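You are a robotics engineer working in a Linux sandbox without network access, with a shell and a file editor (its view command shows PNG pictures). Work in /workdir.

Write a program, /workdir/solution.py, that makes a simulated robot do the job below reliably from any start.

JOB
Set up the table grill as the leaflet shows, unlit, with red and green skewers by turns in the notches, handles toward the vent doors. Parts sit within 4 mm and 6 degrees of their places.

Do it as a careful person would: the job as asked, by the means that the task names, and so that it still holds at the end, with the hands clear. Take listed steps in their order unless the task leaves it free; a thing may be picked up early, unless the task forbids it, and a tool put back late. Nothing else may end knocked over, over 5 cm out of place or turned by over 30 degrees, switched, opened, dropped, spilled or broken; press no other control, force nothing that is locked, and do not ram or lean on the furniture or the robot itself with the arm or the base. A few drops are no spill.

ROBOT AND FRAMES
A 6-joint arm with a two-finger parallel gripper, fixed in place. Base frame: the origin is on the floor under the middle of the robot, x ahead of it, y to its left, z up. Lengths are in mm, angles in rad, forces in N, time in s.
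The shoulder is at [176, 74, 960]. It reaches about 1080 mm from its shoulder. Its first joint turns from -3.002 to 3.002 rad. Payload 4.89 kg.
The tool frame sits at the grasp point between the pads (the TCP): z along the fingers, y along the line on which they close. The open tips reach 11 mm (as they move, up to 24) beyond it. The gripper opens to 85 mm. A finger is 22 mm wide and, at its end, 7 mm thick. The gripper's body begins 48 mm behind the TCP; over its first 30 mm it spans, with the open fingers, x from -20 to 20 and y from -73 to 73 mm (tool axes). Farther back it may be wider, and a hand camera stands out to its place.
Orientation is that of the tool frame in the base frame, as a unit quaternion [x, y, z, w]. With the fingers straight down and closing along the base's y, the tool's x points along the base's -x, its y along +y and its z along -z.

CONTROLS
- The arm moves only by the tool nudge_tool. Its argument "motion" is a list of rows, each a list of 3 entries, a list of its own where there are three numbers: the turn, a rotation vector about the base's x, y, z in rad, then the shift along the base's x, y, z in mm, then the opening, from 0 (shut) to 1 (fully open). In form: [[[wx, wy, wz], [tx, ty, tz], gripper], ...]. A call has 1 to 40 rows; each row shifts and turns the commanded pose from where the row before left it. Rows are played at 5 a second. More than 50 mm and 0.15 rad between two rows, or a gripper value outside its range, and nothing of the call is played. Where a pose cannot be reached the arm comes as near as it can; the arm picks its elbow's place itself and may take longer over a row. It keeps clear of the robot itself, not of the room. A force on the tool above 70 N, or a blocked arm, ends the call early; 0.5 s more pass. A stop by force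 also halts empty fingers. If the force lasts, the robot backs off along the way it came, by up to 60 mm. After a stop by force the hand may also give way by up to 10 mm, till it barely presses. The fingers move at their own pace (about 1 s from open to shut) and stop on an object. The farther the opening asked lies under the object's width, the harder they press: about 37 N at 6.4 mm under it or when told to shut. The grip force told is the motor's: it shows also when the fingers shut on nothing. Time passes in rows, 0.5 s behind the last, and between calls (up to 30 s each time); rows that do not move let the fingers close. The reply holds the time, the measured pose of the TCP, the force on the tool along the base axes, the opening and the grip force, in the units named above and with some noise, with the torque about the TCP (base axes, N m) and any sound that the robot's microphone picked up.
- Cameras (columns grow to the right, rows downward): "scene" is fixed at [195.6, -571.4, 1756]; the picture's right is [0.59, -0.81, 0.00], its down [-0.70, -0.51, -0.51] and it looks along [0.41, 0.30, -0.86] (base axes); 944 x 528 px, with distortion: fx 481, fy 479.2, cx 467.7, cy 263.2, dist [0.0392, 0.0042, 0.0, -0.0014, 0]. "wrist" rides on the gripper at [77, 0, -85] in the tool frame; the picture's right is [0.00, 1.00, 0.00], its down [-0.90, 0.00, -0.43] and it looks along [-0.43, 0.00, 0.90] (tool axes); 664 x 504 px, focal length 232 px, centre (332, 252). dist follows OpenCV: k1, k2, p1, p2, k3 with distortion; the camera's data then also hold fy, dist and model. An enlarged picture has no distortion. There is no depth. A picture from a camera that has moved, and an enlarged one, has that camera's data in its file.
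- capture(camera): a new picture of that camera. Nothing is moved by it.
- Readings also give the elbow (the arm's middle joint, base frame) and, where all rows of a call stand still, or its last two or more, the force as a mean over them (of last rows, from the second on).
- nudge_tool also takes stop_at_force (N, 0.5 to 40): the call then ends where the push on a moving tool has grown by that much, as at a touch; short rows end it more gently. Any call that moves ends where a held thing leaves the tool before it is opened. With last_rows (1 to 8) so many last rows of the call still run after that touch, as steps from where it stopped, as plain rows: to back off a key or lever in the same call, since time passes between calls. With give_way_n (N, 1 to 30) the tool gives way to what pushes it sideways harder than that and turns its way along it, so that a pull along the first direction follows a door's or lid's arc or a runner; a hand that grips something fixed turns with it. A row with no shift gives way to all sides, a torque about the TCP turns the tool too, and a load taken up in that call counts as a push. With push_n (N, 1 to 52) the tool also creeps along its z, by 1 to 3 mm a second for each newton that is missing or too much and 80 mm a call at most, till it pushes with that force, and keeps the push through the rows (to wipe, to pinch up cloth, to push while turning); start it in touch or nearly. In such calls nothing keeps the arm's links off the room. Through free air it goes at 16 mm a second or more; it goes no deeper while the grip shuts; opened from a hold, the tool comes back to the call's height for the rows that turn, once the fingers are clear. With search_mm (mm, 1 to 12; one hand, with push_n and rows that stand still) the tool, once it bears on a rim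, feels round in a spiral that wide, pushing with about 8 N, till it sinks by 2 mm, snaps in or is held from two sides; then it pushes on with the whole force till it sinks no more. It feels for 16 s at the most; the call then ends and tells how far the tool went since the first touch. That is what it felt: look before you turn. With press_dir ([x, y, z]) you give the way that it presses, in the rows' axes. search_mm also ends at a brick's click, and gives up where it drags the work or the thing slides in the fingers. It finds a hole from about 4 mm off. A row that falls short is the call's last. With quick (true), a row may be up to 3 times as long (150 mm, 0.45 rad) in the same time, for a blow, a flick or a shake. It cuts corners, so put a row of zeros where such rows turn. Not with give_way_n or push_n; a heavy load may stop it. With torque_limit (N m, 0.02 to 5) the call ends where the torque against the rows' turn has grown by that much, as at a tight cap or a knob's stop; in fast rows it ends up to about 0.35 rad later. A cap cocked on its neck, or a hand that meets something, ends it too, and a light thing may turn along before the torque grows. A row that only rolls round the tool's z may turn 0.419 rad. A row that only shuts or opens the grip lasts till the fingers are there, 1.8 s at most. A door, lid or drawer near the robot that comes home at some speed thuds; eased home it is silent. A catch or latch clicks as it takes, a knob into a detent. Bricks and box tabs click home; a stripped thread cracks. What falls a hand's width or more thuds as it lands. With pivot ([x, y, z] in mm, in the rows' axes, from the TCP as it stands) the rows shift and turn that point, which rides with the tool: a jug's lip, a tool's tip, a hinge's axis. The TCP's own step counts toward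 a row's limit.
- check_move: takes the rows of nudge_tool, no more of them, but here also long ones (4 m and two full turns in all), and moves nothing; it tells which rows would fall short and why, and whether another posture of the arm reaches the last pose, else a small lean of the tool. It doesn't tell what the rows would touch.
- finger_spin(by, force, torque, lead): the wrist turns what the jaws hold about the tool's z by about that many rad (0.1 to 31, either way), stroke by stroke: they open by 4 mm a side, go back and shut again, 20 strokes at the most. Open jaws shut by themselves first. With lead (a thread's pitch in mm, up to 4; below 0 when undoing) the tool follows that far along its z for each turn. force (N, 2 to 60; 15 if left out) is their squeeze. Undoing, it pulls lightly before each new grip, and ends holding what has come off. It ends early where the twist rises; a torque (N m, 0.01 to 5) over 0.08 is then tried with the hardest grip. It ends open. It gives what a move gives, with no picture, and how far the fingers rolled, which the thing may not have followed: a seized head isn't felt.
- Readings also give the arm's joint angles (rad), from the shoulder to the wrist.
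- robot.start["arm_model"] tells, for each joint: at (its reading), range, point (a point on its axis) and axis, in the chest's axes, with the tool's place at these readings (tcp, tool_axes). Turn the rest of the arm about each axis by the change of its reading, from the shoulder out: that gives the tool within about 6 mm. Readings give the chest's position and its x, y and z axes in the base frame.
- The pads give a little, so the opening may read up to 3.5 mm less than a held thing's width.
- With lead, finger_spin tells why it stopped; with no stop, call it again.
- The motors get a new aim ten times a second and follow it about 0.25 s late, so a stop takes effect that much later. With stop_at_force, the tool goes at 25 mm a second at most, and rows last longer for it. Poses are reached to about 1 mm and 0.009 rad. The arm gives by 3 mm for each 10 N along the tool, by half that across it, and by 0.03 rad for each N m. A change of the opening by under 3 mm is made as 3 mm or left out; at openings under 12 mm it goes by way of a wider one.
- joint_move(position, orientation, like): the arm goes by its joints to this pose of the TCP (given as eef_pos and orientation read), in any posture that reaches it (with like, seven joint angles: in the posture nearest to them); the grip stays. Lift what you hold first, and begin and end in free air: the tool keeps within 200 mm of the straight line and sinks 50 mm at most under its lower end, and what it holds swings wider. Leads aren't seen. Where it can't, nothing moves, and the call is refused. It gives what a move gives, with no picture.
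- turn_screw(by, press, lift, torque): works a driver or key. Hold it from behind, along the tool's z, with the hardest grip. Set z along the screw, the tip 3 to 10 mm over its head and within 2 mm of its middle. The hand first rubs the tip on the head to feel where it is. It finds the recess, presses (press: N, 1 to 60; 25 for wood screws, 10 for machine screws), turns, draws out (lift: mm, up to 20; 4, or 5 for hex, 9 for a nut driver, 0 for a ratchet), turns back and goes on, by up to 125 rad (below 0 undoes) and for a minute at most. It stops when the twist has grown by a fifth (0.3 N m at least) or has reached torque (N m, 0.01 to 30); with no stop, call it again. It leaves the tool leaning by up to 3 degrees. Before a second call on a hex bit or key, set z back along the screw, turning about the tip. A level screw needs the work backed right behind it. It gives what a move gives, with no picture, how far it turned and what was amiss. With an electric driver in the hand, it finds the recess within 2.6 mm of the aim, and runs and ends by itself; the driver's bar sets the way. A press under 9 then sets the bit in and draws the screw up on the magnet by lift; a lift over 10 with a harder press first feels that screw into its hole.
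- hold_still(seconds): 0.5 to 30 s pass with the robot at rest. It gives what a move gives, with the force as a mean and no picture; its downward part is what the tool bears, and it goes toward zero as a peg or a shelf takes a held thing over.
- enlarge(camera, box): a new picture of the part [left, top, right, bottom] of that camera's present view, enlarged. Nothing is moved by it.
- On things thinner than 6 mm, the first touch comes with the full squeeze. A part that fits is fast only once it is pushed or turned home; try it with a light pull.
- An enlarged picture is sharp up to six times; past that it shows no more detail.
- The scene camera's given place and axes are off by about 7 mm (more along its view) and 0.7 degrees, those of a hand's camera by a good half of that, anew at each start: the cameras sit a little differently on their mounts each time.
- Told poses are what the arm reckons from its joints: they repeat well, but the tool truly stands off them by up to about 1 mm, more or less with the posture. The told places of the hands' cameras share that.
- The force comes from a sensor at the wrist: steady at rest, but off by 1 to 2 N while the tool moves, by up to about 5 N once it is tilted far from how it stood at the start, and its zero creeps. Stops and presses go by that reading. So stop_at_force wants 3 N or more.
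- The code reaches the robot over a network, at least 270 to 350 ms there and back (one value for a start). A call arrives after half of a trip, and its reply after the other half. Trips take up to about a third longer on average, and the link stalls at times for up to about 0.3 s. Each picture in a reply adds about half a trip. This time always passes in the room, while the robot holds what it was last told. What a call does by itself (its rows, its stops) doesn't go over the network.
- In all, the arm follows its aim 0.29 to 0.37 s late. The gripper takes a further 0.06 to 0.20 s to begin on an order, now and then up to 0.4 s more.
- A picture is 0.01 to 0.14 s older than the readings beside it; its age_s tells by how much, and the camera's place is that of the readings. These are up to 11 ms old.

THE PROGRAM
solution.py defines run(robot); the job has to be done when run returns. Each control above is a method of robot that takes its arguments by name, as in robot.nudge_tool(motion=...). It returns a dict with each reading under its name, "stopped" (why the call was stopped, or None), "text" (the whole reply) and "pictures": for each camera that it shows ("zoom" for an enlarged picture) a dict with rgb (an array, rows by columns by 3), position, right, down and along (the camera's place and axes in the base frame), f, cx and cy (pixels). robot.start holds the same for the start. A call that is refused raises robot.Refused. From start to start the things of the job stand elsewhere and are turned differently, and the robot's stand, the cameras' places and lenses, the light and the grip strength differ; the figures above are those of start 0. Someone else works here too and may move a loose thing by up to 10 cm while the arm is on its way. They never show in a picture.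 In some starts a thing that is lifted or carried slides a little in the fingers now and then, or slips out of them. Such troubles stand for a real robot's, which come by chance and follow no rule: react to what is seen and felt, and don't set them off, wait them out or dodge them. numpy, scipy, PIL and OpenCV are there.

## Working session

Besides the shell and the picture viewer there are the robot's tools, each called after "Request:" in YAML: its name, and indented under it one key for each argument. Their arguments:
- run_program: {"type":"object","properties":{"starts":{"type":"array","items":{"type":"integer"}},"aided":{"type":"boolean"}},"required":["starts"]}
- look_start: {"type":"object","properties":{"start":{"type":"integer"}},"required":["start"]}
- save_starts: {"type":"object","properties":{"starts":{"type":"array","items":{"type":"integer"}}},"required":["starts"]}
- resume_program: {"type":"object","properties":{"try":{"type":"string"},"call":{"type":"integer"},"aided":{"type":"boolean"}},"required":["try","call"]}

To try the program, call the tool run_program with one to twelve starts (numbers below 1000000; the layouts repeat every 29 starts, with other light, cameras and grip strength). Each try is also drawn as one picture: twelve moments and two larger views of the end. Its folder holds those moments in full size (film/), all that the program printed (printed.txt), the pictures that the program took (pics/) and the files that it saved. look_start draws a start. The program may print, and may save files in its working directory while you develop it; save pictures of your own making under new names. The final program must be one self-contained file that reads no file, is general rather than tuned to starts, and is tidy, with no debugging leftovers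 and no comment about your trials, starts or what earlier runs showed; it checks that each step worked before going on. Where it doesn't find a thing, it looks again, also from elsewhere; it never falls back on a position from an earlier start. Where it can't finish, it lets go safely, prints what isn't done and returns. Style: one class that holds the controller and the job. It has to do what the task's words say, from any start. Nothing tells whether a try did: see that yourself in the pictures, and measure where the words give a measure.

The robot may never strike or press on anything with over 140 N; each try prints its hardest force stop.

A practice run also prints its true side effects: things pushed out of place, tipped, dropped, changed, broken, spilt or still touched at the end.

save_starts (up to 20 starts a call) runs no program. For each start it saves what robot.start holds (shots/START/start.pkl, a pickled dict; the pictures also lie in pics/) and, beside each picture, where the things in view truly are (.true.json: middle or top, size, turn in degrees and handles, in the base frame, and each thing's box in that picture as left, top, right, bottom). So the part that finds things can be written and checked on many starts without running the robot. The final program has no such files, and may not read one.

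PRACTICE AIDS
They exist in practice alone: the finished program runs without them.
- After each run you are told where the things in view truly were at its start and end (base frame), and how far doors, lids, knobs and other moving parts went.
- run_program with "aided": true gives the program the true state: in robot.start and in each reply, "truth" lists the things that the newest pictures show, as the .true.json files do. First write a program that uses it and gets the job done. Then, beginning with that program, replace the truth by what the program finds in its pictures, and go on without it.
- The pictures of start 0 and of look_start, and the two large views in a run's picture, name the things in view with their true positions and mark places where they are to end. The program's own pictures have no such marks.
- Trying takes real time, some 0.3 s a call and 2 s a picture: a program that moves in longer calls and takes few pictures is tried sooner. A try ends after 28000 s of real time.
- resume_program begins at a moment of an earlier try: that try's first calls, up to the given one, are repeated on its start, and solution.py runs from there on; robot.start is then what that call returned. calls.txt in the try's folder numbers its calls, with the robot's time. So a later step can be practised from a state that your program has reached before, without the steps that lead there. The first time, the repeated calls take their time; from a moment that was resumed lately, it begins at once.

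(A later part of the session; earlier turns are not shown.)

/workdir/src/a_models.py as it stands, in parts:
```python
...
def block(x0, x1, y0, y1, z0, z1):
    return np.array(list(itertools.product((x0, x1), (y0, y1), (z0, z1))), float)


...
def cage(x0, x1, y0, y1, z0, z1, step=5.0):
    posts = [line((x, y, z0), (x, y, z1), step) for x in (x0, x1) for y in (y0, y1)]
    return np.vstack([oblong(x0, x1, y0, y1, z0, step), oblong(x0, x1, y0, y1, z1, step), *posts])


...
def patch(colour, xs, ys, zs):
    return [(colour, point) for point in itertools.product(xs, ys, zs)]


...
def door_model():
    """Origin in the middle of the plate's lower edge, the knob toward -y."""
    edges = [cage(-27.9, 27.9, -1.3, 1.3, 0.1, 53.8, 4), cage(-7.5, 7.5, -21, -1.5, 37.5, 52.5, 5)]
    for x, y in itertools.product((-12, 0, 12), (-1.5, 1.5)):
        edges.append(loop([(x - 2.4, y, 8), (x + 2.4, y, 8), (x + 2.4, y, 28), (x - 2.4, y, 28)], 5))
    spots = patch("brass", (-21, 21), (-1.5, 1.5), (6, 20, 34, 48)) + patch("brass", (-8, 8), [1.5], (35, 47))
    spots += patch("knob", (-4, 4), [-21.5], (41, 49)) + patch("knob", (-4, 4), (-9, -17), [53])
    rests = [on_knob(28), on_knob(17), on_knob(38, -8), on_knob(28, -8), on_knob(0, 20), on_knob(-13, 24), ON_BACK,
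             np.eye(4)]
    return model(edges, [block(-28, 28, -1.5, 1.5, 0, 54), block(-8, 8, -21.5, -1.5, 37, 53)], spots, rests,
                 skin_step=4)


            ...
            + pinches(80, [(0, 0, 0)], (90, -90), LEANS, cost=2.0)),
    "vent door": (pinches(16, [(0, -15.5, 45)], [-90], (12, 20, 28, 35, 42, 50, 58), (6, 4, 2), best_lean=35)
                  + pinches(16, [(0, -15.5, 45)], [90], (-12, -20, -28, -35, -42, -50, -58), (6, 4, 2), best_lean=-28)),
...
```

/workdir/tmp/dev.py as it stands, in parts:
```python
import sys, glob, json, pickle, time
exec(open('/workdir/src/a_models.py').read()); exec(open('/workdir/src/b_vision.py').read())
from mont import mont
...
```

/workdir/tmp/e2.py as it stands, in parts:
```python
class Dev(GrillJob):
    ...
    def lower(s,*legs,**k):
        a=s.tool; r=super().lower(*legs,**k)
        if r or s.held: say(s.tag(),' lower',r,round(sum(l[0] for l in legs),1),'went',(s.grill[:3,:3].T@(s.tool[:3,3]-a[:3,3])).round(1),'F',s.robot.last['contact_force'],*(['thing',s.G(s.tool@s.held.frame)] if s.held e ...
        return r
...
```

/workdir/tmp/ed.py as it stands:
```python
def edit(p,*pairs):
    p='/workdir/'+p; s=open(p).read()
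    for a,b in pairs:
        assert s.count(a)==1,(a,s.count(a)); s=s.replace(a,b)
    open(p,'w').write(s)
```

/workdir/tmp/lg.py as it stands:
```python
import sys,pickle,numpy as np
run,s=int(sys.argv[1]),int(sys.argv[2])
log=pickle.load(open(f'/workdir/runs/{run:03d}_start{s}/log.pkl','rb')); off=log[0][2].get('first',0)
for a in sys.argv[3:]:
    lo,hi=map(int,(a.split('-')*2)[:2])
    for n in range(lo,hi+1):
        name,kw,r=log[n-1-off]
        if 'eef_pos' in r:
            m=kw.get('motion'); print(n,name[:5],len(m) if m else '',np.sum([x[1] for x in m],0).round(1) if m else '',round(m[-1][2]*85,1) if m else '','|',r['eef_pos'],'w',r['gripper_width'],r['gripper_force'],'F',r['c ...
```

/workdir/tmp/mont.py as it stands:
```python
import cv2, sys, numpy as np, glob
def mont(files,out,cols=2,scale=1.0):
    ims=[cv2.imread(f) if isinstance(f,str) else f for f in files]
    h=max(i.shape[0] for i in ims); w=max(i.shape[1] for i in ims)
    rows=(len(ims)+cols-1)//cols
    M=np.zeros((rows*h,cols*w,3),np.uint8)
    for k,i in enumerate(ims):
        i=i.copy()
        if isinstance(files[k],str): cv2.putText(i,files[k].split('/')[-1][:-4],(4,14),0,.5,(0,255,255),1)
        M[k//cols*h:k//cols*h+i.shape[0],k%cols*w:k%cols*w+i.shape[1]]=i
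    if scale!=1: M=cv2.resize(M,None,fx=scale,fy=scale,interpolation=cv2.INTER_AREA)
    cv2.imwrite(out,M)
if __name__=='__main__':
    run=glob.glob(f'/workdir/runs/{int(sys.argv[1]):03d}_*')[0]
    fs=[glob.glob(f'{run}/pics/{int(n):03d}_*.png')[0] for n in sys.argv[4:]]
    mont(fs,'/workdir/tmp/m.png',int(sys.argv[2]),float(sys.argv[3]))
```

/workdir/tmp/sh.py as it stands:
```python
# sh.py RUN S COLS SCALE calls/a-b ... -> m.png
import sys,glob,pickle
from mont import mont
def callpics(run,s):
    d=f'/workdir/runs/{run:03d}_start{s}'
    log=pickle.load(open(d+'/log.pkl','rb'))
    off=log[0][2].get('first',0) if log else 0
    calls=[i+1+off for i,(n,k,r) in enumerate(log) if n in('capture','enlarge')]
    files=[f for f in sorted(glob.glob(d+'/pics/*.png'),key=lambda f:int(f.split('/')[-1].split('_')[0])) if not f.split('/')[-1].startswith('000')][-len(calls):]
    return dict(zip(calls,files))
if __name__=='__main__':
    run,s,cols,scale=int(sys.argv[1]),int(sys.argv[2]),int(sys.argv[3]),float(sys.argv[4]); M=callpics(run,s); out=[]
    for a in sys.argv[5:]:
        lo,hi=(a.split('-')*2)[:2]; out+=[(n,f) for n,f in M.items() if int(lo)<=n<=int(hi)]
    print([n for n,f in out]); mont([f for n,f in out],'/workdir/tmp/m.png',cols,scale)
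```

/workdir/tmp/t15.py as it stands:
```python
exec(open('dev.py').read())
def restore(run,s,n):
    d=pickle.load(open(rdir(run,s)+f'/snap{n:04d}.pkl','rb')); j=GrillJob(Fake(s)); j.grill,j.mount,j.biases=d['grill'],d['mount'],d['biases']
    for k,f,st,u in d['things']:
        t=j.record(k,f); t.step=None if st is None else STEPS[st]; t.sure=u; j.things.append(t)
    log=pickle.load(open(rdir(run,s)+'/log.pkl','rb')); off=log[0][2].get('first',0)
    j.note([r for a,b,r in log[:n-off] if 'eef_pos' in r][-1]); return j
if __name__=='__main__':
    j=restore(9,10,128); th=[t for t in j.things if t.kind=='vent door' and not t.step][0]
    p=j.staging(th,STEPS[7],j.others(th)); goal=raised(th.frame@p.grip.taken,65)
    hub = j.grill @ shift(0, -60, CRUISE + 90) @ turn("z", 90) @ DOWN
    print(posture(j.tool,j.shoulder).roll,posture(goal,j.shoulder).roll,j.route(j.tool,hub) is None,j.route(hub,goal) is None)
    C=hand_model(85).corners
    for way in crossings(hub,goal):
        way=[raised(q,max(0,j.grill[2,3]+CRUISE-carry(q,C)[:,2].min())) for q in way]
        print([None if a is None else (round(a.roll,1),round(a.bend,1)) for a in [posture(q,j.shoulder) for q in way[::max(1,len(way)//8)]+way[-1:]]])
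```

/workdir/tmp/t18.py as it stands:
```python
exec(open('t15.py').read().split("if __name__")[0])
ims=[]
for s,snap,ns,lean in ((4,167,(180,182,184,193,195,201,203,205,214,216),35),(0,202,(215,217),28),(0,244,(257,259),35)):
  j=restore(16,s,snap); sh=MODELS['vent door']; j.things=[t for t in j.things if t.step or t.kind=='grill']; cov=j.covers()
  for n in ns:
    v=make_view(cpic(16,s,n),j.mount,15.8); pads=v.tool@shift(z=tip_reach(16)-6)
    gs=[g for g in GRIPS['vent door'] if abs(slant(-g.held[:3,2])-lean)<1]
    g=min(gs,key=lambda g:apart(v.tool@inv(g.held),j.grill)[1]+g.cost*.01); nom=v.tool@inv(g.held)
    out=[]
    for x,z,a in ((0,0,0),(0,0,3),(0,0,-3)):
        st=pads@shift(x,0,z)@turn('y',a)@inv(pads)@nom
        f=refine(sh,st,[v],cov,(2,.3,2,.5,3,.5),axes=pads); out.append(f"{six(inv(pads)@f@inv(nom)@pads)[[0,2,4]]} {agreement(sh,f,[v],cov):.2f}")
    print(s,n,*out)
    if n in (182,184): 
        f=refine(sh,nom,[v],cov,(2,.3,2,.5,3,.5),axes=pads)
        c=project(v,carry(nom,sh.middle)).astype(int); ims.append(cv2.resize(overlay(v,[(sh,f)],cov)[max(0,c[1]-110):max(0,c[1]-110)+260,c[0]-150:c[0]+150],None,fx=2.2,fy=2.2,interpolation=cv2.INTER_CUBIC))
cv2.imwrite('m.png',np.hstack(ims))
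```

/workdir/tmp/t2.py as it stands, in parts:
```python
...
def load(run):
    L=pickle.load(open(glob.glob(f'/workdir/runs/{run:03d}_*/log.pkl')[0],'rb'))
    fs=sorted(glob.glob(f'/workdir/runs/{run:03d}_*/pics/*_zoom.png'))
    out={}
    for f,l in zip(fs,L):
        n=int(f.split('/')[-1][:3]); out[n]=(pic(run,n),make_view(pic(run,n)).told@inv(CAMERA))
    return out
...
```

```bash
cd /workdir && cat runs/016_start0/dev.txt | cut -c1-190 | sed -n 1,140p
```

```text
[22 t49]  stock fire :0.85 ash p:0.79 rail:0.77 rail:0.77 log:0.72 log:0.71 log:0.70 vent :0.69 green:0.68 green:0.67 green:0.65 red s:0.64 red s:0.62 red s:0.60 vent :0.59 log:0.58 glaze:0.
[22 t49] INSTALL ash pan [0. 0.]
[22 t49]  plan c3.3 w12 lean 30/30 roll -0.0/0.1 in 4.8 out 5.0@22 lift 0 at [-417.23   70.43    0.  ]
[27 t76]  lower True 42.7 went [ -0.1  -0.1 -41. ] F [-1.3, 1.0, 1.2]
[27 t76]  approach 0.78 [-3.21  0.57 -0.96  0.25  0.07 -0.03]
[29 t80]  picked width 12.0 cmd 0.0 N 36.7
[31 t84]  regard 0.85 slide [ 1.16  0.08  0.87 -0.02  0.23 -0.07] grill 0.0 [0. 0. 0. 0.]
[33 t90]  lower False 25 went [ -0.1  -0.4 -25.1] F [-0.7, 0.7, -1.7] thing [  0.03  -0.21 110.09   0.04  -0.11 -90.23]
[37 t97] INSTALL ash pan [0. 0.]
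[41 t105]  locate [ -0.2   -0.2  110.36  -2.28   0.39 -89.92] 0.69
[41 t105]  plan c3.1 w40 lean 2/0 roll -1.4/0.1 in 7.0 out 5.0@50 lift 0 at [ -0.2   -0.2  110.36]
[46 t116]  approach 0.81 [-0.28 -0.31 -0.66  0.37  0.16  0.22]
[48 t120]  picked width 40.0 cmd 0.0 N 35.9
[50 t125]  regard 0.83 slide [ 0.84 -0.12 -1.25  0.51  2.02  0.35] grill 0.77 [ 0.15  0.08 -0.21 -0.01]
[52 t127]  regard 0.81 slide [-0.01 -0.02  0.02  0.03 -0.04  0.  ] grill 0.78 [ 0.    0.49 -0.07  0.02]
[59 t141]  lower True 86.5 went [ -0.1   0.4 -83.9] F [-0.2, 0.5, -2.9] thing [  0.3   -0.18  28.49   0.29   0.86 179.92]
[64 t149]  seated ash pan 1 True 0.63 [0.61 1.29 0.15 0.01 0.   0.02]
[64 t149] INSTALL fire grate [0. 0.]
[64 t149]  plan c2.0 w12 lean 0/0 roll -1.1/0.1 in 7.0 out 5.0@22 lift 0 at [-239.85   24.25    0.  ]
[69 t161]  approach 0.71 [-0.64  0.72 -0.28 -0.31 -0.18 -0.06]
[71 t164]  picked width 12.0 cmd 0.0 N 36.9
[73 t169]  regard 0.66 slide [-0.34 -0.    0.09  0.12  0.45 -0.07] grill 0.77 [ 0.28  0.18 -0.19  0.02]
[75 t171]  regard 0.67 slide [ 0.15 -0.04 -0.29  0.02  0.22 -0.  ] grill 0.74 [0.05 0.35 0.01 0.  ]
[82 t185]  lower True 65.0 went [ -0.8   0.7 -62.8] F [0.1, 0.3, -3.0] thing [ -0.67   0.82  50.23   0.08   0.79 179.93]
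[87 t193]  seated fire grate 1 True 0.56 [-0.8   0.35 -0.03 -0.    0.   -0.21]
[87 t193] INSTALL log [-58.   20.7]
[87 t193]  plan c5.1 w31 lean 0/0 roll -0.2/-1.4 in 7.0 out 2.0@32 lift 6 at [ 199.09 -134.61   13.4 ]
[92 t204]  approach 0.74 [ 0.52  0.78 -0.56  0.   -0.34  0.01]
[94 t207]  picked width 30.8 cmd 0.0 N 36.7
[96 t212]  regard 0.5 slide [ 0.71 -0.04 -0.9  -0.04  0.28  0.22] grill 0.66 [ 0.44 -0.05  0.28  0.03]
[101 t222]  lower True 60.1 went [  0.   -0.1 -54.7] F [-0.2, 1.1, -0.1] thing [-57.41  20.69  72.14   0.39   0.17  -0.  ]
[106 t229]  seated log 1 True 0.48 [-0.45 -1.55 -0.02 -0.   -0.03  0.94]
[106 t229] INSTALL log [58.  20.7]
[106 t229]  plan c5.2 w31 lean 0/0 roll -0.3/-1.5 in 7.0 out 2.0@32 lift 6 at [ 263.2  -134.63   13.4 ]
[111 t241]  approach 0.72 [ 0.23  0.75 -0.58 -0.   -0.34 -0.16]
[113 t245]  picked width 30.8 cmd 0.0 N 36.9
[115 t250]  regard 0.39 slide [ 1.47 -0.16 -1.99  0.27  1.16 -0.27] grill 0.73 [0.77 0.1  0.36 0.25]
[122 t262]  lower True 60.6 went [ -0.1  -0.1 -53.2] F [-0.4, 1.2, 0.4] thing [58.2  21.27 74.24 -0.16 -0.11  0.49]
[127 t269]  seated log 1 False 0.59 [-3.11  0.81 -0.05 -0.01 -0.01 -0.16]
[127 t269] INSTALL log [58.  20.7]
[131 t280]  locate [55.71 21.7  67.77 -0.31  0.09 -0.05] 0.56
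[131 t280]  seated log 2 True 0.55 [-2.15  0.75 -0.4  -0.26  0.59 -0.01]
[131 t280] INSTALL log [-58.  -20.7]
[131 t280]  plan c5.2 w31 lean 0/0 roll -0.4/-1.3 in 7.0 out 2.0@32 lift 6 at [ 327.24 -134.82   13.4 ]
[136 t292]  approach 0.7 [-0.36  0.44 -0.54 -0.09 -0.3   0.06]
[138 t296]  picked width 30.8 cmd 0.0 N 37.1
[140 t301]  regard 0.56 slide [ 1.21 -0.02 -1.39 -0.11  0.72 -0.13] grill 0.76 [-0.01  0.13 -0.1  -0.02]
[146 t313]  lower True 60.0 went [ -0.5   0.9 -53.3] F [0.7, 0.1, 0.3] thing [-58.42 -19.89  73.13  -0.29  -0.27   0.2 ]
[151 t320]  seated log 1 True 0.42 [-1.89  0.04  0.    0.01 -0.01 -0.18]
[151 t320] INSTALL log [ 58.  -20.7]
[151 t320]  plan c5.2 w31 lean 0/0 roll -0.5/-1.5 in 7.0 out 2.0@32 lift 6 at [ 391.11 -134.87   13.4 ]
[156 t333]  approach 0.72 [-0.19  0.52 -0.49 -0.05 -0.28 -0.15]
[158 t336]  picked width 30.8 cmd 0.0 N 36.9
[160 t341]  regard 0.54 slide [ 0.59  0.05 -0.53 -0.05 -0.36 -0.16] grill 0.76 [0.79 0.07 0.26 0.22]
[166 t352]  lower True 59.4 went [ -0.1   0.5 -53.7] F [1.0, 0.3, 0.3] thing [ 59.1  -20.35  72.41  -0.27  -0.17   0.12]
[171 t360]  seated log 1 True 0.48 [-0.88 -0.2  -0.01 -0.   -0.02 -0.42]
[175 t373]  seated log 2 True 0.54 [ 0.23 -1.68  1.09 -0.8  -0.7   0.89]
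[175 t373]  seated log 2 True 0.55 [-2.75  0.66  0.14  0.14 -0.17 -0.12]
[175 t373]  seated log 2 False 0.56 [-0.65  0.38  6.06  1.74  0.72 -0.19]
[175 t373]  seated log 2 True 0.45 [-0.35 -0.18  1.31  0.48 -0.08 -0.54]
[175 t373] INSTALL log [-58.  -20.7]
[179 t384]  locate [-59.91 -20.49  68.4    0.46   0.57  -0.04] 0.61
[179 t384]  seated log 2 True 0.61 [-2.15  0.08 -0.07  0.43  0.39 -0.13]
[179 t384] INSTALL vent door [-60.  -80.2]
[183 t395]  locate [-343.45  -97.75    0.74   60.58   -0.19    0.47] 0.69
[187 t406]  locate [-412.89 -155.34    0.52   69.67  -15.98  -21.46] 0.74
[187 t406]  plan c4.9 w56 lean 26/67 roll 0.7/0.4 in 5.4 out 5.0@66 lift 0 at [-343.45  -97.75    0.74]
[192 t422]  approach 0.59 [-0.15 -0.16 -0.35  0.46  0.02 -0.43]
[194 t426]  picked width 56.0 cmd 0.0 N 36.9
[196 t433]  regard 0.54 slide [ 0.26 -0.07 -0.58 -0.36 -1.55  0.27] grill 0.0 [0. 0. 0. 0.]
[198 t438]  lower True 25 went [ -0.3  -0.3 -24. ] F [-1.5, -0.8, 1.5] thing [ 313.14 -120.11    1.28  -25.08   24.91  -87.5 ]
[202 t445] INSTALL vent door [-60.  -80.2]
[206 t455]  locate [ 312.87 -120.58    1.18  -69.91   68.58  -69.79] 0.71
[206 t455]  plan c2.0 w16 lean 62/28 roll 0.5/0.3 in 6.0 out 5.0@26 lift 0 at [ 312.87 -120.58    1.18]
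[211 t470]  approach 0.75 [-0.47 -0.95  0.05  0.24  0.17  0.23]
[213 t474]  picked width 16.0 cmd 0.0 N 37.2
[215 t482]  regard 0.66 slide [-0.85  0.02 -0.99  0.   -1.67 -0.13] grill 0.77 [ 0.5   0.23 -0.18  0.05]
[217 t484]  regard 0.7 slide [ 0.48 -0.02 -0.54 -0.01 -0.28  0.05] grill 0.77 [ 0.45  0.02 -0.2  -0.01]
[224 t496]  lower True 42.1 went [ -0.1   0.3 -38.6] F [-0.5, 1.0, 0.6] thing [-59.77 -79.55  27.11   0.72   0.06   0.02]
[229 t504]  seated vent door 1 True 0.63 [ 0.2  -0.49  0.37  0.81  0.01  0.17]
[229 t504] INSTALL vent door [ 60.  -80.2]
[229 t504]  plan c2.9 w56 lean 46/65 roll 1.4/0.0 in 7.0 out 5.0@66 lift 0 at [-412.89 -155.34    0.52]
[234 t517]  approach 0.5 [ 0.04  0.43 -0.09  1.56 -0.32 -0.13]
[236 t521]  picked width 56.0 cmd 0.0 N 35.0
[238 t528]  regard 0.68 slide [ -3.35  -0.01  -1.47  -0.16 -16.77   0.2 ] grill 0.0 [0. 0. 0. 0.]
[240 t533]  lower True 25 went [ -0.4   0.2 -18.8] F [0.5, -1.1, -1.7] thing [ 326.29 -142.38    7.2   -38.78   10.39  -28.66]
[244 t540] INSTALL vent door [ 60.  -80.2]
[248 t550]  locate [ 324.88 -146.03    0.8   -88.11   23.21  -23.21] 0.75
[248 t550]  plan c2.1 w16 lean 55/35 roll 0.0/0.1 in 6.0 out 5.0@26 lift 0 at [ 324.88 -146.03    0.8 ]
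[253 t563]  approach 0.73 [-0.28 -0.65 -0.45 -0.11  0.36  0.03]
[255 t567]  picked width 16.0 cmd 0.0 N 36.7
[257 t573]  regard 0.68 slide [ 1.15  0.09 -2.15 -0.11  0.63 -0.07] grill 0.72 [ 0.01  0.49 -0.25  0.04]
[259 t575]  regard 0.65 slide [ 0.08 -0.03 -0.12 -0.02  0.12  0.04] grill 0.78 [-0.16  0.42 -0.16  0.09]
[266 t588]  lower True 41.4 went [  0.1  -0.6 -38.7] F [-0.1, 0.7, 0.9] thing [ 59.97 -79.92  26.19   0.35   0.05   0.09]
[271 t595]  seated vent door 1 True 0.58 [0.12 0.7  0.61 2.22 0.02 0.03]
[271 t595] INSTALL rail [ 0.  46.5]
[271 t595]  plan c4.8 w12 lean 14/0 roll -1.4/-1.4 in 4.5 out 3.8@22 lift 0 at [  -0.2  -128.57   -0.  ]
[276 t609]  approach 0.79 [ 0.5   0.77 -0.02  0.09  0.09 -0.06]
[278 t613]  picked width 12.0 cmd 0.0 N 36.9
[280 t617]  regard 0.72 slide [-0.31  0.03 -0.    0.08  0.3  -0.04] grill 0.69 [ 0.79  0.25 -0.02  0.08]
[282 t619]  regard 0.72 slide [-0.02 -0.03 -0.03  0.11  0.08 -0.02] grill 0.68 [0.81 0.14 0.09 0.09]
[289 t630]  lower True 14.7 went [ -0.4  -0.1 -12. ] F [0.5, 0.9, -0.1] thing [  1.    47.3  100.79   0.39  -0.21   0.28]
[294 t638]  seated rail 1 True 0.67 [ 0.4   0.59  0.04  0.01  0.01 -0.08]
[294 t638] INSTALL rail [  0.  -46.5]
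[294 t638]  plan c3.0 w12 lean 0/0 roll -1.4/-1.4 in 7.0 out 3.8@22 lift 0 at [  -0.15 -168.76   -0.  ]
[299 t649]  approach 0.85 [ 0.46  0.93 -0.06  0.4   0.15 -0.17]
[301 t652]  picked width 12.0 cmd 0.0 N 36.6
[303 t655]  regard 0.73 slide [-0.04 -0.08 -0.48  0.07  0.61 -0.01] grill 0.66 [ 0.18  0.01 -0.27 -0.08]
[305 t657]  regard 0.76 slide [ 0.03 -0.02 -0.05  0.14 -0.01  0.  ] grill 0.65 [ 0.29 -0.05 -0.11  0.01]
[312 t669]  lower True 15.5 went [ -0.2   0.5 -12.7] F [0.5, 0.2, -0.7] thing [ -0.02 -46.69 100.66   0.02  -0.15   0.07]
[317 t676]  seated rail 1 True 0.69 [-0.52 -0.33  0.02  0.01  0.02  0.09]
[317 t676] INSTALL glaze pot [  0.  107.4]
[317 t676]  plan c1.8 w46 lean 0/0 roll 0.2/0.1 in 7.0 out 5.0@56 lift 0 at [-221.78 -155.18   -0.  ]
[322 t688]  approach 0.66 [ 1.14 -0.63  0.4  -0.48 -0.21  0.3 ]
[324 t692]  picked width 45.6 cmd 0.0 N 36.2
[326 t699]  regard 0.64 slide [-0.64 -0.03  1.33  0.49 -0.46  0.01] grill 0.57 [ 0.47  0.02 -0.11  0.18]
[328 t701]  regard 0.64 slide [-0.05 -0.05 -0.01  0.31 -0.08 -0.  ] grill 0.59 [ 0.49  0.1  -0.06  0.15]
[335 t713]  lower True 25.4 went [  0.   -0.1 -23.1] F [0.5, 0.0, -0.4] thing [ -0.63 107.23  65.94  -0.45   0.15 -59.52]
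[340 t720]  seated glaze pot 1 True 0.7 [-0.96  0.47  0.03  0.    0.02 -0.77]
[340 t720] INSTALL red skewer [-95.   0.]
[340 t720]  plan c2.0 w9 lean 0/0 roll -0.2/0.3 in 5.6 out 5.0@19 lift 0 at [222.75  57.73  10.  ]
[345 t732]  approach 0.83 [ 0.21  1.4  -0.67 -0.97  0.08  0.35]
[347 t735]  picked width 8.7 cmd 7.5 N 4.1
[349 t739]  regard 0.83 slide [ 0.  0.  0. -0.  0.  0.] grill 0.65 [ 0.48 -0.05  0.02  0.01]
[356 t750]  lower False 19.3 went [  0.4   0.4 -19. ] F [1.3, 1.0, -0.2] thing [-94.23   0.5  113.99   0.42   0.18  -0.14]
[361 t757]  seated red skewer 1 True 0.65 [ 0.94  0.36  0.03 -0.02  0.   -0.36]
[361 t757] INSTALL green skewer [-57.   0.]
[361 t757]  plan c2.0 w9 lean 0/0 roll -0.3/0.2 in 5.6 out 5.0@19 lift 0 at [318.48  58.16  10.  ]
[366 t769]  approach 0.65 [ 0.14  1.1  -0.16 -0.42 -0.1   0.29]
[368 t773]  picked width 8.7 cmd 7.5 N 22.7
[370 t778]  regard 0.65 slide [ 0.  0.  0. -0.  0.  0.] grill 0.64 [ 0.14  0.   -0.12  0.01]
[377 t788]  lower False 18.9 went [  0.3  -0.3 -16.6] F [-0.9, 1.0, 2.3] thing [-56.29  -0.54 115.8    0.39  -0.34  -0.14]
[382 t796]  seated green skewer 1 True 0.64 [ 0.09 -0.51  0.03 -0.   -0.   -0.1 ]
[382 t796] INSTALL red skewer [-19.   0.]
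[382 t796]  plan c2.0 w9 lean 0/0 roll -0.3/0.2 in 5.6 out 5.0@19 lift 0 at [269.99  57.66  10.  ]
[387 t807]  approach 0.81 [ 0.85  1.65 -0.55 -0.79  0.02 -0.04]
[389 t811]  picked width 8.4 cmd 7.5 N 21.3
[391 t815]  regard 0.81 slide [ 0.  0.  0. -0.  0.  0.] grill 0.6 [ 0.63 -0.18 -0.03 -0.02]
[398 t826]  lower True 19.6 went [ -0.2   0.4 -17.2] F [0.3, 0.5, -0.4] thing [-18.8   -0.53 115.22  -0.06  -0.15   0.27]
[403 t833]  seated red skewer 1 True 0.62 [ 0.91 -0.65  0.03 -0.02 -0.   -0.47]
```

```bash
cd /workdir && grep -n "vent door" -A14 runs/016_start4/dev.txt | cut -c1-170 | sed -n 1,60p; sed -n 140,175p runs/016_start0/dev.txt | cut -c1-260
```

```text
50:[144 t333] INSTALL vent door [-60.  -80.2]
51-[148 t344]  locate [-243.48 -171.96    0.86   66.95  -33.66  -44.57] 0.71
52-[152 t356]  locate [-401.69 -154.95    1.1    71.35    3.12    5.66] 0.76
53-[152 t356]  plan c3.8 w56 lean 48/65 roll 2.1/-0.0 in 4.8 out 5.0@66 lift 0 at [-243.48 -171.96    0.86]
54-[157 t375]  approach 0.49 [-0.35 -0.13  0.07  0.25  1.15 -0.68]
55-[159 t378]  picked width 56.2 cmd 0.0 N 37.6
56-[161 t385]  regard 0.64 slide [ -3.15   0.05  -0.01  -0.11 -12.34   0.26] grill 0.0 [ 0.  0.  0. -0.]
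57-[163 t391]  lower False 25 went [ -0.1   0.2 -24.9] F [-2.1, 0.8, 2.7] thing [ 239.86 -146.61    0.78  -39.87   -0.15    0.09]
58:[167 t399] INSTALL vent door [-60.  -80.2]
59-[171 t410]  locate [ 241.02 -149.09    1.34  -90.94   -1.05    0.81] 0.76
60-[171 t410]  plan c2.2 w16 lean 56/35 roll -0.1/0.5 in 6.0 out 5.0@26 lift 0 at [ 241.02 -149.09    1.34]
61-[176 t425]  approach 0.76 [-0.09  0.45 -0.37 -0.17  0.39  0.07]
62-[178 t428]  picked width 15.8 cmd 0.0 N 37.3
63-[180 t434]  regard 0.71 slide [ 1.12 -0.17 -1.1   0.52 -2.06 -0.47] grill 0.84 [ 0.15  0.01  0.01 -0.06]
64-[182 t436]  regard 0.71 slide [-1.32 -0.01 -0.22 -0.01  2.14  0.15] grill 0.84 [ 0.27 -0.29 -0.02 -0.09]
65-[184 t438]  regard 0.74 slide [ 1.64 -0.01  0.05 -0.01 -2.36  0.18] grill 0.83 [ 0.3  -0.01  0.24 -0.08]
66-[191 t450]  lower True 41.8 went [ 0.1 -0.1 -0.2] F [-0.2, 0.1, -0.7] thing [-59.62 -80.63  65.26  -0.09  -0.12   0.01]
67-[193 t451]  regard 0.75 slide [-0.28  0.04  0.27 -0.01  0.12 -0.09] grill 0.81 [ 0.11  0.12 -0.01 -0.07]
68-[195 t454]  regard 0.75 slide [ 0.55 -0.05 -0.52 -0.03 -0.47  0.13] grill 0.83 [ 0.14 -0.01  0.04 -0.07]
69-[199 t462]  lower True 41.5 went [ -0.1  -0.1 -36.2] F [-0.2, -0.4, -1.0] thing [-60.19 -81.35  28.79  -0.09  -0.17  -0.1 ]
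70-[201 t464]  regard 0.71 slide [-1.8   0.04  0.22 -0.07  2.73 -0.14] grill 0.81 [ 0.39 -0.05  0.1  -0.11]
71-[203 t467]  regard 0.74 slide [ 1.32  0.01  0.33  0.   -2.35  0.19] grill 0.84 [ 0.04 -0.03 -0.07 -0.1 ]
72-[205 t469]  regard 0.74 slide [ 0.32 -0.01 -0.39 -0.01 -0.17 -0.01] grill 0.84 [ 0.23  0.14  0.11 -0.08]
--
77:[224 t500]  seated vent door 1 True 0.75 [ 0.78  1.03  0.63  3.23  0.02 -0.2 ]
78:[224 t500] INSTALL vent door [ 60.  -80.2]
79-[224 t500]  plan c2.7 w56 lean 46/65 roll 0.8/-0.0 in 7.0 out 5.0@66 lift 0 at [-401.69 -154.95    1.1 ]
80-[229 t514]  approach 0.53 [ 0.96  0.18  0.4   1.38 -1.14 -0.53]
81-[231 t518]  picked width 56.5 cmd 0.0 N 36.9
82-[233 t524]  regard 0.56 slide [ 2.21 -0.44 -3.39 -0.48 -5.06  0.22] grill 0.0 [ 0.  0.  0. -0.]
83-[235 t530]  lower False 25 went [ -0.2   0.1 -24.1] F [-0.9, 0.0, 3.9] thing [ 239.98 -146.72    2.09  -40.32   -0.19    0.21]
84:[239 t538] INSTALL vent door [ 60.  -80.2]
85-[243 t548]  locate [ 239.47 -153.87    1.85    0.84  127.78  125.87] 0.76
86:[243 t548]    SETBACK found no way to take the vent door
87:[243 t548] INSTALL vent door [ 60.  -80.2]
88:[243 t548]    SETBACK found no way to take the vent door
89:[243 t548] INSTALL vent door [ 60.  -80.2]
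90:[243 t548]    SETBACK found no way to take the vent door
91:[243 t548] INSTALL vent door [ 60.  -80.2]
92:[243 t548]    SETBACK found no way to take the vent door
93:[243 t548] INSTALL vent door [ 60.  -80.2]
94:[243 t548]    SETBACK found no way to take the vent door
95:[243 t548] INSTALL vent door [ 60.  -80.2]
96:[243 t548]    SETBACK found no way to take the vent door
97:[243 t548] INSTALL vent door [ 60.  -80.2]
98:[243 t548]    SETBACK found no way to take the vent door
99-VERDICT ash 2.1[-1.8, 1.0, 0.0] | fir 1.2 | log 1.8 | log 2.0[0.6, 1.9, -0.5] | log 2.3[-0.8, -2.1, -0.5] | log 1.5 | ven 1.0 t3 | ven ? | rai ? | rai ? | gla ? | red 
[403 t833]  seated red skewer 1 True 0.62 [ 0.91 -0.65  0.03 -0.02 -0.   -0.47]
[403 t833] INSTALL green skewer [19.  0.]
[403 t833]  plan c2.0 w9 lean 0/0 roll -0.4/0.1 in 5.6 out 5.0@19 lift 0 at [366.26  58.17  10.  ]
[408 t845]  approach 0.66 [ 0.28  1.04 -0.22 -0.53  0.05  0.14]
[410 t848]  picked width 8.7 cmd 7.5 N 24.4
[412 t853]  regard 0.66 slide [ 0.  0.  0. -0.  0.  0.] grill 0.61 [-0.23 -0.09  0.   -0.04]
[419 t864]  lower True 19.2 went [  0.1  -0.2 -17. ] F [0.3, 0.3, 0.3] thing [ 19.45  -0.07 115.46   0.17   0.19  -0.5 ]
[424 t871]  seated green skewer 1 True 0.66 [ 0.52  0.52  0.02 -0.02 -0.   -0.36]
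[424 t871] INSTALL red skewer [57.  0.]
[424 t871]  swing 3.1 [164.63 105.82  10.     0.     0.     3.81] [164.63 105.82  10.     0.     0.    28.81] lean 10
[426 t878]  approach 0.0 [ 0.  0.  0.  0.  0. -0.]
[426 t878]    SETBACK the red skewer has moved
[426 t878] INSTALL red skewer [57.  0.]
[430 t887]  locate [164.41 108.95  10.     0.     0.     3.95] 0.63
[430 t887]  swing 3.0 [164.41 108.95  10.     0.     0.     3.95] [164.41 108.95  10.     0.     0.    28.95] lean 10
[432 t896]  approach 0.0 [-0.  0.  0.  0.  0. -0.]
[432 t896]    SETBACK the red skewer has moved
[432 t896] INSTALL red skewer [57.  0.]
[436 t905]  locate [164.35 109.2   10.     0.     0.     3.95] 0.62
[436 t905]  swing 3.0 [164.35 109.2   10.     0.     0.     3.95] [164.35 109.2   10.     0.     0.    28.95] lean 10
[438 t913]  approach 0.0 [-0.  0.  0.  0.  0.  0.]
[438 t913]    SETBACK the red skewer has moved
[438 t913] INSTALL red skewer [57.  0.]
[442 t923]  locate [164.44 109.14  10.     0.     0.     3.97] 0.61
[442 t923]  swing 2.9 [164.44 109.14  10.     0.     0.     3.97] [164.44 109.14  10.     0.     0.    28.97] lean 10
[444 t931]  approach 0.0 [-0.  0.  0.  0.  0.  0.]
[444 t931]    SETBACK the red skewer has moved
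[444 t931] INSTALL red skewer [57.  0.]
[448 t940]  locate [164.58 109.25  10.     0.     0.     3.91] 0.61
[448 t940]  swing 2.9 [164.58 109.25  10.     0.     0.     3.91] [164.58 109.25  10.     0.     0.    28.91] lean 10
[450 t949]  approach 0.0 [-0.  0.  0.  0.  0. -0.]
[450 t949]    SETBACK the red skewer has moved
[450 t949] INSTALL red skewer [57.  0.]
[454 t958]  locate [164.42 109.33  10.     0.     0.     3.94] 0.61
[454 t958]  swing 3.0 [164.42 109.33  10.     0.     0.     3.94] [164.42 109.33  10.     0.     0.    28.94] lean 10
[456 t966]  approach 0.0 [-0.  0.  0.  0.  0.  0.]
```

```bash
cd /workdir && python3 - <<'E'
exec(open('tmp/ed.py').read())
edit('src/a_models.py',
('cage(-7.5, 7.5, -21, -1.5, 37.5, 52.5, 5)','cage(-7.4, 7.4, -21, -1.5, 40, 51.8, 5)'),
('[(x - 2.4, y, 8), (x + 2.4, y, 8), (x + 2.4, y, 28), (x - 2.4, y, 28)]','[(x - 2.4, y, 11), (x + 2.4, y, 11), (x + 2.4, y, 27.8), (x - 2.4, y, 27.8)]'),
('patch("knob", (-4, 4), [-21.5], (41, 49)) + patch("knob", (-4, 4), (-9, -17), [53])','patch("knob", (-4, 4), [-21.5], (43, 49)) + patch("knob", (-4, 4), (-9, -17), [52])'),
('block(-8, 8, -21.5, -1.5, 37, 53)','block(-8, 8, -21.5, -1.5, 39.7, 52)'),
)
s=open('src/a_models.py').read().replace('[(0, -15.5, 45)]','[(0, -15.5, 46)]'); open('src/a_models.py','w').write(s)
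E
cd tmp && OMP_NUM_THREADS=1 python3 t18.py
```

```text
4 180 [ 0.01 -2.18 -1.1 ] 0.82 [-0.02 -2.16 -1.06] 0.82 [ 0.03 -2.2  -1.14] 0.82
4 182 [-0.96 -1.39  1.94] 0.66 [-1.96 -0.89  5.2 ] 0.69 [-0.19 -1.82 -1.03] 0.79
4 184 [-0.12 -1.96 -0.93] 0.79 [-0.54 -1.01  3.25] 0.68 [-0.06 -2.02 -1.02] 0.79
4 193 [-0.21 -1.71 -1.04] 0.80 [-0.25 -1.68 -0.97] 0.80 [-0.17 -1.73 -1.09] 0.80
4 195 [-0.05 -2.01 -1.07] 0.80 [-0.48 -1.13  2.26] 0.68 [ 0.15 -2.32 -1.21] 0.82
4 201 [-0.04 -2.02 -1.15] 0.80 [-1.78 -1.01  4.67] 0.58 [ 0.02 -2.08 -1.2 ] 0.80
4 203 [-0.1  -2.03 -1.1 ] 0.76 [-0.35 -1.24  2.87] 0.61 [-0.05 -2.03 -1.16] 0.76
4 205 [-0.15 -1.8  -0.91] 0.78 [-2.01 -1.    4.94] 0.70 [ 0.01 -2.1  -1.12] 0.80
4 214 [-0.08 -1.87 -1.19] 0.80 [-0.15 -1.84 -1.1 ] 0.80 [-0.08 -1.89 -1.19] 0.80
4 216 [-0.11 -1.9  -1.06] 0.78 [-0.51 -0.91  3.96] 0.65 [-0.04 -2.02 -1.17] 0.78
0 215 [-0.44 -1.52 -3.01] 0.76 [-2.97  2.   12.95] 0.40 [-0.39 -1.54 -3.07] 0.76
0 217 [-1.72 -1.47  0.92] 0.63 [-1.4  -0.79  0.34] 0.61 [-0.47 -1.77 -1.75] 0.66
0 257 [ 1.44 -3.1  -0.6 ] 0.78 [ 1.29 -2.87 -0.54] 0.78 [ 1.43 -3.05 -0.62] 0.78
0 259 [ 1.22 -2.62 -0.44] 0.78 [ 1.19 -2.6  -0.39] 0.78 [ 1.25 -2.63 -0.47] 0.78
```

```bash
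cd /workdir/tmp && python3 lg.py 16 0 344-358 | cut -c1-220; python3 lg.py 16 0 367-372 | cut -c1-220; python3 lg.py 16 0 387-400 | cut -c1-220; grep -il "dent\|broke\|crush\|spoil" ../runs/01[3-6]*/*.txt | head; ls ../runs/016_start0
```

```text
344 nudge 3 [  0.3  -2.6 -21.9] 23.0 | [520.4, -453.5, 820.7] w 22.7 0.1 F [0.7, 0.5, -0.9] [-0.07, 0.1, -0.02] 
345 nudge 9 [  0.    0.  -42.3] 23.0 | [520.3, -453.8, 777.6] w 22.7 0.0 F [0.2, 0.1, -1.0] [-0.02, 0.02, 0.01] 
346 nudge 2 [0. 0. 0.] 7.5 | [520.3, -453.8, 777.8] w 8.7 3.8 F [0.1, 0.4, -1.0] [-0.07, 0.0, 0.0] 
347 nudge 4 [ 0.  0. 25.] 7.5 | [519.7, -453.5, 803.1] w 8.7 4.1 F [0.2, -0.1, -1.1] [0.02, 0.04, -0.02] 
348 nudge 17 [183.3 267.  107.4] 7.5 | [703.9, -186.4, 910.4] w 8.7 4.4 F [0.3, 0.3, -0.9] [-0.03, 0.08, 0.01] 
350 nudge 2 [-1.3 -0.1 -8.1] 7.5 | [702.8, -186.5, 902.2] w 8.7 4.0 F [0.6, 0.2, -1.2] [0.01, 0.08, -0.01] 
351 nudge 2 [-0.2 -0.2 -2.8] 7.5 | [702.3, -186.1, 900.0] w 8.7 4.2 F [1.1, 0.3, -0.7] [-0.02, 0.17, -0.02] 
352 nudge 2 [ 0.3 -0.6 -0.6] 7.5 | [702.2, -188.0, 898.7] w 8.7 4.0 F [0.7, -0.2, -1.2] [0.05, 0.09, -0.02] 
353 nudge 2 [0.4 1.3 0.7] 7.5 | [702.4, -185.9, 899.6] w 8.7 4.2 F [0.5, 0.2, -0.9] [0.01, 0.08, 0.01] 
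354 nudge 2 [ 0.2 -0.8 -0.2] 7.5 | [702.9, -186.7, 899.7] w 8.7 3.8 F [0.1, 0.3, -0.9] [-0.03, 0.04, -0.02] 
355 nudge 2 [-0.3 -0.  -0.3] 7.5 | [702.8, -186.6, 899.7] w 8.7 4.3 F [-0.1, 0.5, -0.9] [-0.05, -0.02, 0.0] 
356 nudge 7 [  0.    0.  -19.3] 7.5 | [702.8, -187.1, 880.7] w 8.7 4.1 F [1.3, 1.0, -0.2] [-0.01, 0.04, 0.03] 
357 nudge 2 [0. 0. 0.] 19.0 | [702.8, -187.1, 880.6] w 19.6 0.1 F [0.7, 0.1, -0.7] [0.0, 0.1, -0.01] 
358 nudge 4 [ 0.  0. 18.] 19.0 | [702.3, -186.9, 898.3] w 19.6 0.0 F [0.4, 0.4, -1.2] [-0.04, 0.08, -0.02] 
367 nudge 2 [0. 0. 0.] 7.5 | [452.5, -521.2, 777.4] w 8.7 22.5 F [0.0, 0.2, -0.6] [-0.02, 0.0, 0.0] 
368 nudge 4 [ 0.  0. 25.] 7.5 | [452.5, -521.0, 802.0] w 8.7 22.7 F [0.5, 0.3, -1.8] [-0.02, 0.09, -0.01] 
369 nudge 18 [223.6 307.8 108.4] 7.5 | [676.5, -212.9, 911.2] w 8.7 23.7 F [0.8, 0.0, -1.2] [0.03, 0.11, 0.0] 
371 nudge 2 [-0.4 -0.7 -9. ] 7.5 | [676.1, -214.2, 902.2] w 8.7 23.1 F [0.4, 0.5, -1.1] [-0.04, 0.07, -0.01] 
372 nudge 2 [-0.1  0.9 -3. ] 7.5 | [675.4, -213.3, 899.0] w 8.7 23.1 F [0.5, -0.2, -1.3] [0.06, 0.08, -0.02] 
387 nudge 9 [  0.    0.  -41.9] 23.0 | [486.7, -486.8, 777.4] w 22.7 0.1 F [0.8, 0.7, -1.0] [-0.09, 0.1, 0.01] 
388 nudge 2 [0. 0. 0.] 7.5 | [486.7, -487.0, 777.5] w 8.4 21.4 F [0.4, 0.6, -1.1] [-0.09, 0.07, 0.0] 
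389 nudge 4 [ 0.  0. 25.] 7.5 | [486.5, -486.6, 802.8] w 8.4 21.3 F [0.5, 0.0, -1.2] [0.03, 0.1, -0.02] 
390 nudge 16 [162.8 246.5 107.5] 7.5 | [648.5, -240.4, 909.6] w 8.4 21.3 F [0.8, 0.4, -0.8] [-0.05, 0.13, 0.01] 
392 nudge 2 [ 0.3 -0.2 -7.3] 7.5 | [649.3, -241.2, 902.4] w 8.4 21.7 F [0.9, 0.1, -0.8] [0.01, 0.16, 0.02] 
393 nudge 2 [-0.6  0.8 -3.2] 7.5 | [648.4, -240.2, 900.1] w 8.4 21.0 F [0.4, 0.0, -1.0] [0.01, 0.06, 0.02] 
394 nudge 2 [ 0.3 -0.2 -0.9] 7.5 | [648.3, -240.2, 898.8] w 8.4 21.2 F [0.1, 0.3, -0.7] [-0.03, 0.01, 0.0] 
395 nudge 2 [ 0.4 -0.2  0.4] 7.5 | [649.8, -240.1, 898.8] w 8.4 21.4 F [0.7, 0.4, -1.1] [-0.04, 0.12, 0.01] 
396 nudge 2 [-1.1 -0.3  0.4] 7.5 | [648.6, -241.0, 899.6] w 8.4 22.0 F [0.9, 0.5, -1.0] [-0.03, 0.13, -0.02] 
397 nudge 2 [ 0.1  0.6 -0.4] 7.5 | [648.1, -240.1, 899.8] w 8.4 21.5 F [0.9, 0.2, -0.8] [-0.02, 0.15, -0.01] 
398 nudge 7 [  0.    0.  -19.6] 7.5 | [648.5, -240.2, 882.6] w 8.4 21.8 F [0.3, 0.5, -0.4] [-0.05, 0.06, -0.02] stopped in row 7: the force on the tool changed by as much a
399 nudge 2 [0. 0. 0.] 19.0 | [648.5, -240.2, 882.6] w 19.3 0.0 F [0.0, 0.4, -0.2] [-0.06, 0.02, -0.02] 
400 nudge 4 [ 0.  0. 18.] 19.0 | [648.1, -239.9, 899.9] w 19.3 0.1 F [0.5, 0.4, -0.8] [-0.04, 0.06, 0.0] 
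cal.pkl
calls.txt
dev.txt
film
film.png
log.pkl
pics
printed.txt
snap0022.pkl
snap0037.pkl
snap0064.pkl
snap0087.pkl
snap0106.pkl
snap0127.pkl
snap0131.pkl
snap0151.pkl
snap0171.pkl
snap0175.pkl
snap0179.pkl
snap0202.pkl
snap0229.pkl
snap0244.pkl
snap0271.pkl
snap0294.pkl
snap0317.pkl
snap0340.pkl
snap0361.pkl
snap0382.pkl
snap0403.pkl
snap0424.pkl
snap0426.pkl
snap0432.pkl
snap0438.pkl
snap0444.pkl
snap0450.pkl
snap0456.pkl
snap0462.pkl
solution.py
```

```bash
cd /workdir/tmp && python3 sh.py 16 0 3 0.7 349 370 391 412 361 424 && python3 - <<'E'
import json
d=json.load(open('/workdir/shots/0/pics/000_scene.true.json'))
for t in d['things']:
    if 'skewer' in t['name']: print(t)
E
```

```text
[349, 370, 391, 412, 361, 424]
{'name': 'tuna skewer', 'centre': [647.0, -501.0, 758.0], 'size': [21.0, 184.0, 20.0], 'yaw': -131.0, 'tilt': 0, 'foot_top_z': [748.0, 768.0], 'box': [520, 326, 597, 347]}
{'name': 'leek skewer', 'centre': [504.0, -573.0, 758.0], 'size': [21.0, 184.0, 20.0], 'yaw': -135.0, 'tilt': 0, 'foot_top_z': [748.0, 768.0], 'box': [513, 399, 601, 418]}
{'name': 'tuna skewer', 'centre': [572.0, -505.0, 758.0], 'size': [21.0, 184.0, 20.0], 'yaw': -135.0, 'tilt': 0, 'foot_top_z': [748.0, 768.0], 'box': [503, 354, 587, 373]}
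{'name': 'leek skewer', 'centre': [470.0, -607.0, 758.0], 'size': [21.0, 184.0, 20.0], 'yaw': -135.0, 'tilt': 0, 'foot_top_z': [748.0, 768.0], 'box': [518, 422, 608, 443]}
```

View /workdir/tmp/m.png

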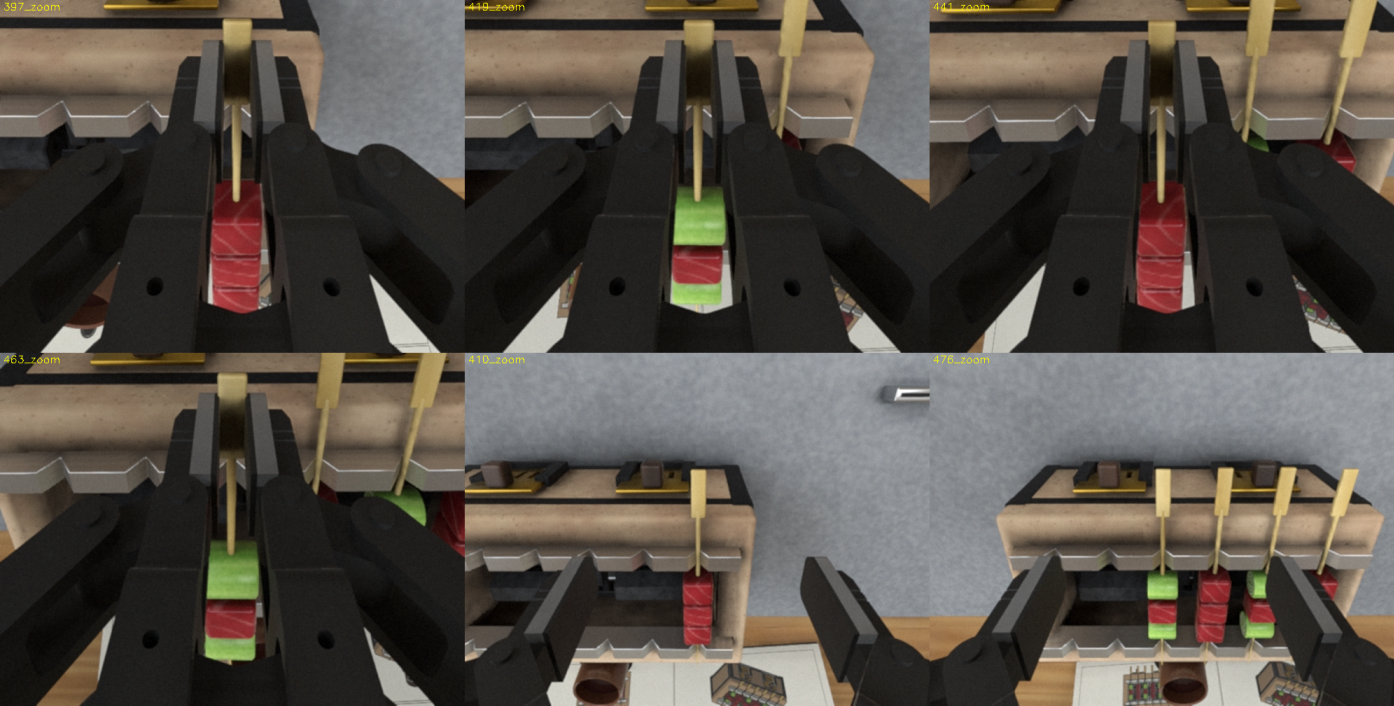

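```bash
cd /workdir && python3 - <<'E'
import pickle,glob
for f in sorted(glob.glob('runs/*/log.pkl')):
    try: L=pickle.load(open(f,'rb'))
    except Exception as e: continue
    prev=None
    for i,(n,kw,r) in enumerate(L):
        w=r.get('gripper_width')
        if w is None: continue
        if 4<w<10.5 and r['gripper_force']>1 and (prev is None or prev>10.5 or prev<0):
            cmd=kw['motion'][-1][2]*85 if 'motion' in kw else None
            print(f[5:18],i+1,'cmd',cmd and round(cmd,1),'w',w,'N',r['gripper_force'],[l for l in r['text'].split('\n') if 'sound' in l.lower()])
        prev=w if r['gripper_force']>1 else -1
E
grep -l "skewer" runs/01[2-5]*/printed.txt | head; ls runs | tr '\n' ' '
```

```text
002_start0 004_start3 005_start3 006_start3 007_start0 007_start7 008_start0 008_start10 008_start16 008_start18 008_start2 008_start4 008_start6 008_start7 009_start10 009_start16 010_start16 011_start16 012_start16 013_start16 014_start0 014_start18 014_start4 014_start7 015_start0 015_start18 015_start4 015_start7 016_start0 016_start18 016_start4 016_start7 Traceback (most recent call last):
  File "<stdin>", line 6, in <module>
ValueError: too many values to unpack (expected 3)
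```

```bash
cd /workdir && python3 - <<'E'
import pickle,glob
for f in sorted(glob.glob('runs/*/log.pkl')):
    try: L=pickle.load(open(f,'rb'))
    except Exception as e: continue
    prev=None
    for i,e in enumerate(L):
        if len(e)!=3: break
        n,kw,r=e
        w=r.get('gripper_width')
        if w is None: continue
        if 4<w<10.5 and r['gripper_force']>1 and (prev is None or prev>10.5 or prev<0):
            cmd=kw['motion'][-1][2]*85 if 'motion' in kw else None
            print(f[5:18],i+1,'cmd',cmd and round(cmd,1),'w',w,'N',r['gripper_force'],[l for l in r['text'].split('\n') if 'sound' in l.lower()])
        prev=w if r['gripper_force']>1 else -1
E
```

```text
009_start10/l 214 cmd 0.0 w 9.0 N 26.4 []
009_start10/l 231 cmd 0.0 w 9.0 N 26.7 []
009_start10/l 248 cmd 0.0 w 9.0 N 26.3 []
009_start16/l 292 cmd 0.0 w 8.4 N 31.5 []
009_start16/l 300 cmd 0.0 w 6.8 N 31.6 []
009_start16/l 318 cmd 0.0 w 8.8 N 31.9 []
009_start16/l 335 cmd 0.0 w 7.6 N 31.4 []
009_start16/l 356 cmd 0.0 w 7.6 N 32.2 []
009_start16/l 373 cmd 0.0 w 8.8 N 31.7 []
009_start16/l 411 cmd 0.0 w 8.8 N 32.4 []
016_start0/lo 346 cmd 7.5 w 8.7 N 3.8 []
016_start0/lo 367 cmd 7.5 w 8.7 N 22.5 []
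016_start0/lo 388 cmd 7.5 w 8.4 N 21.4 []
016_start0/lo 409 cmd 7.5 w 8.7 N 23.6 []
```

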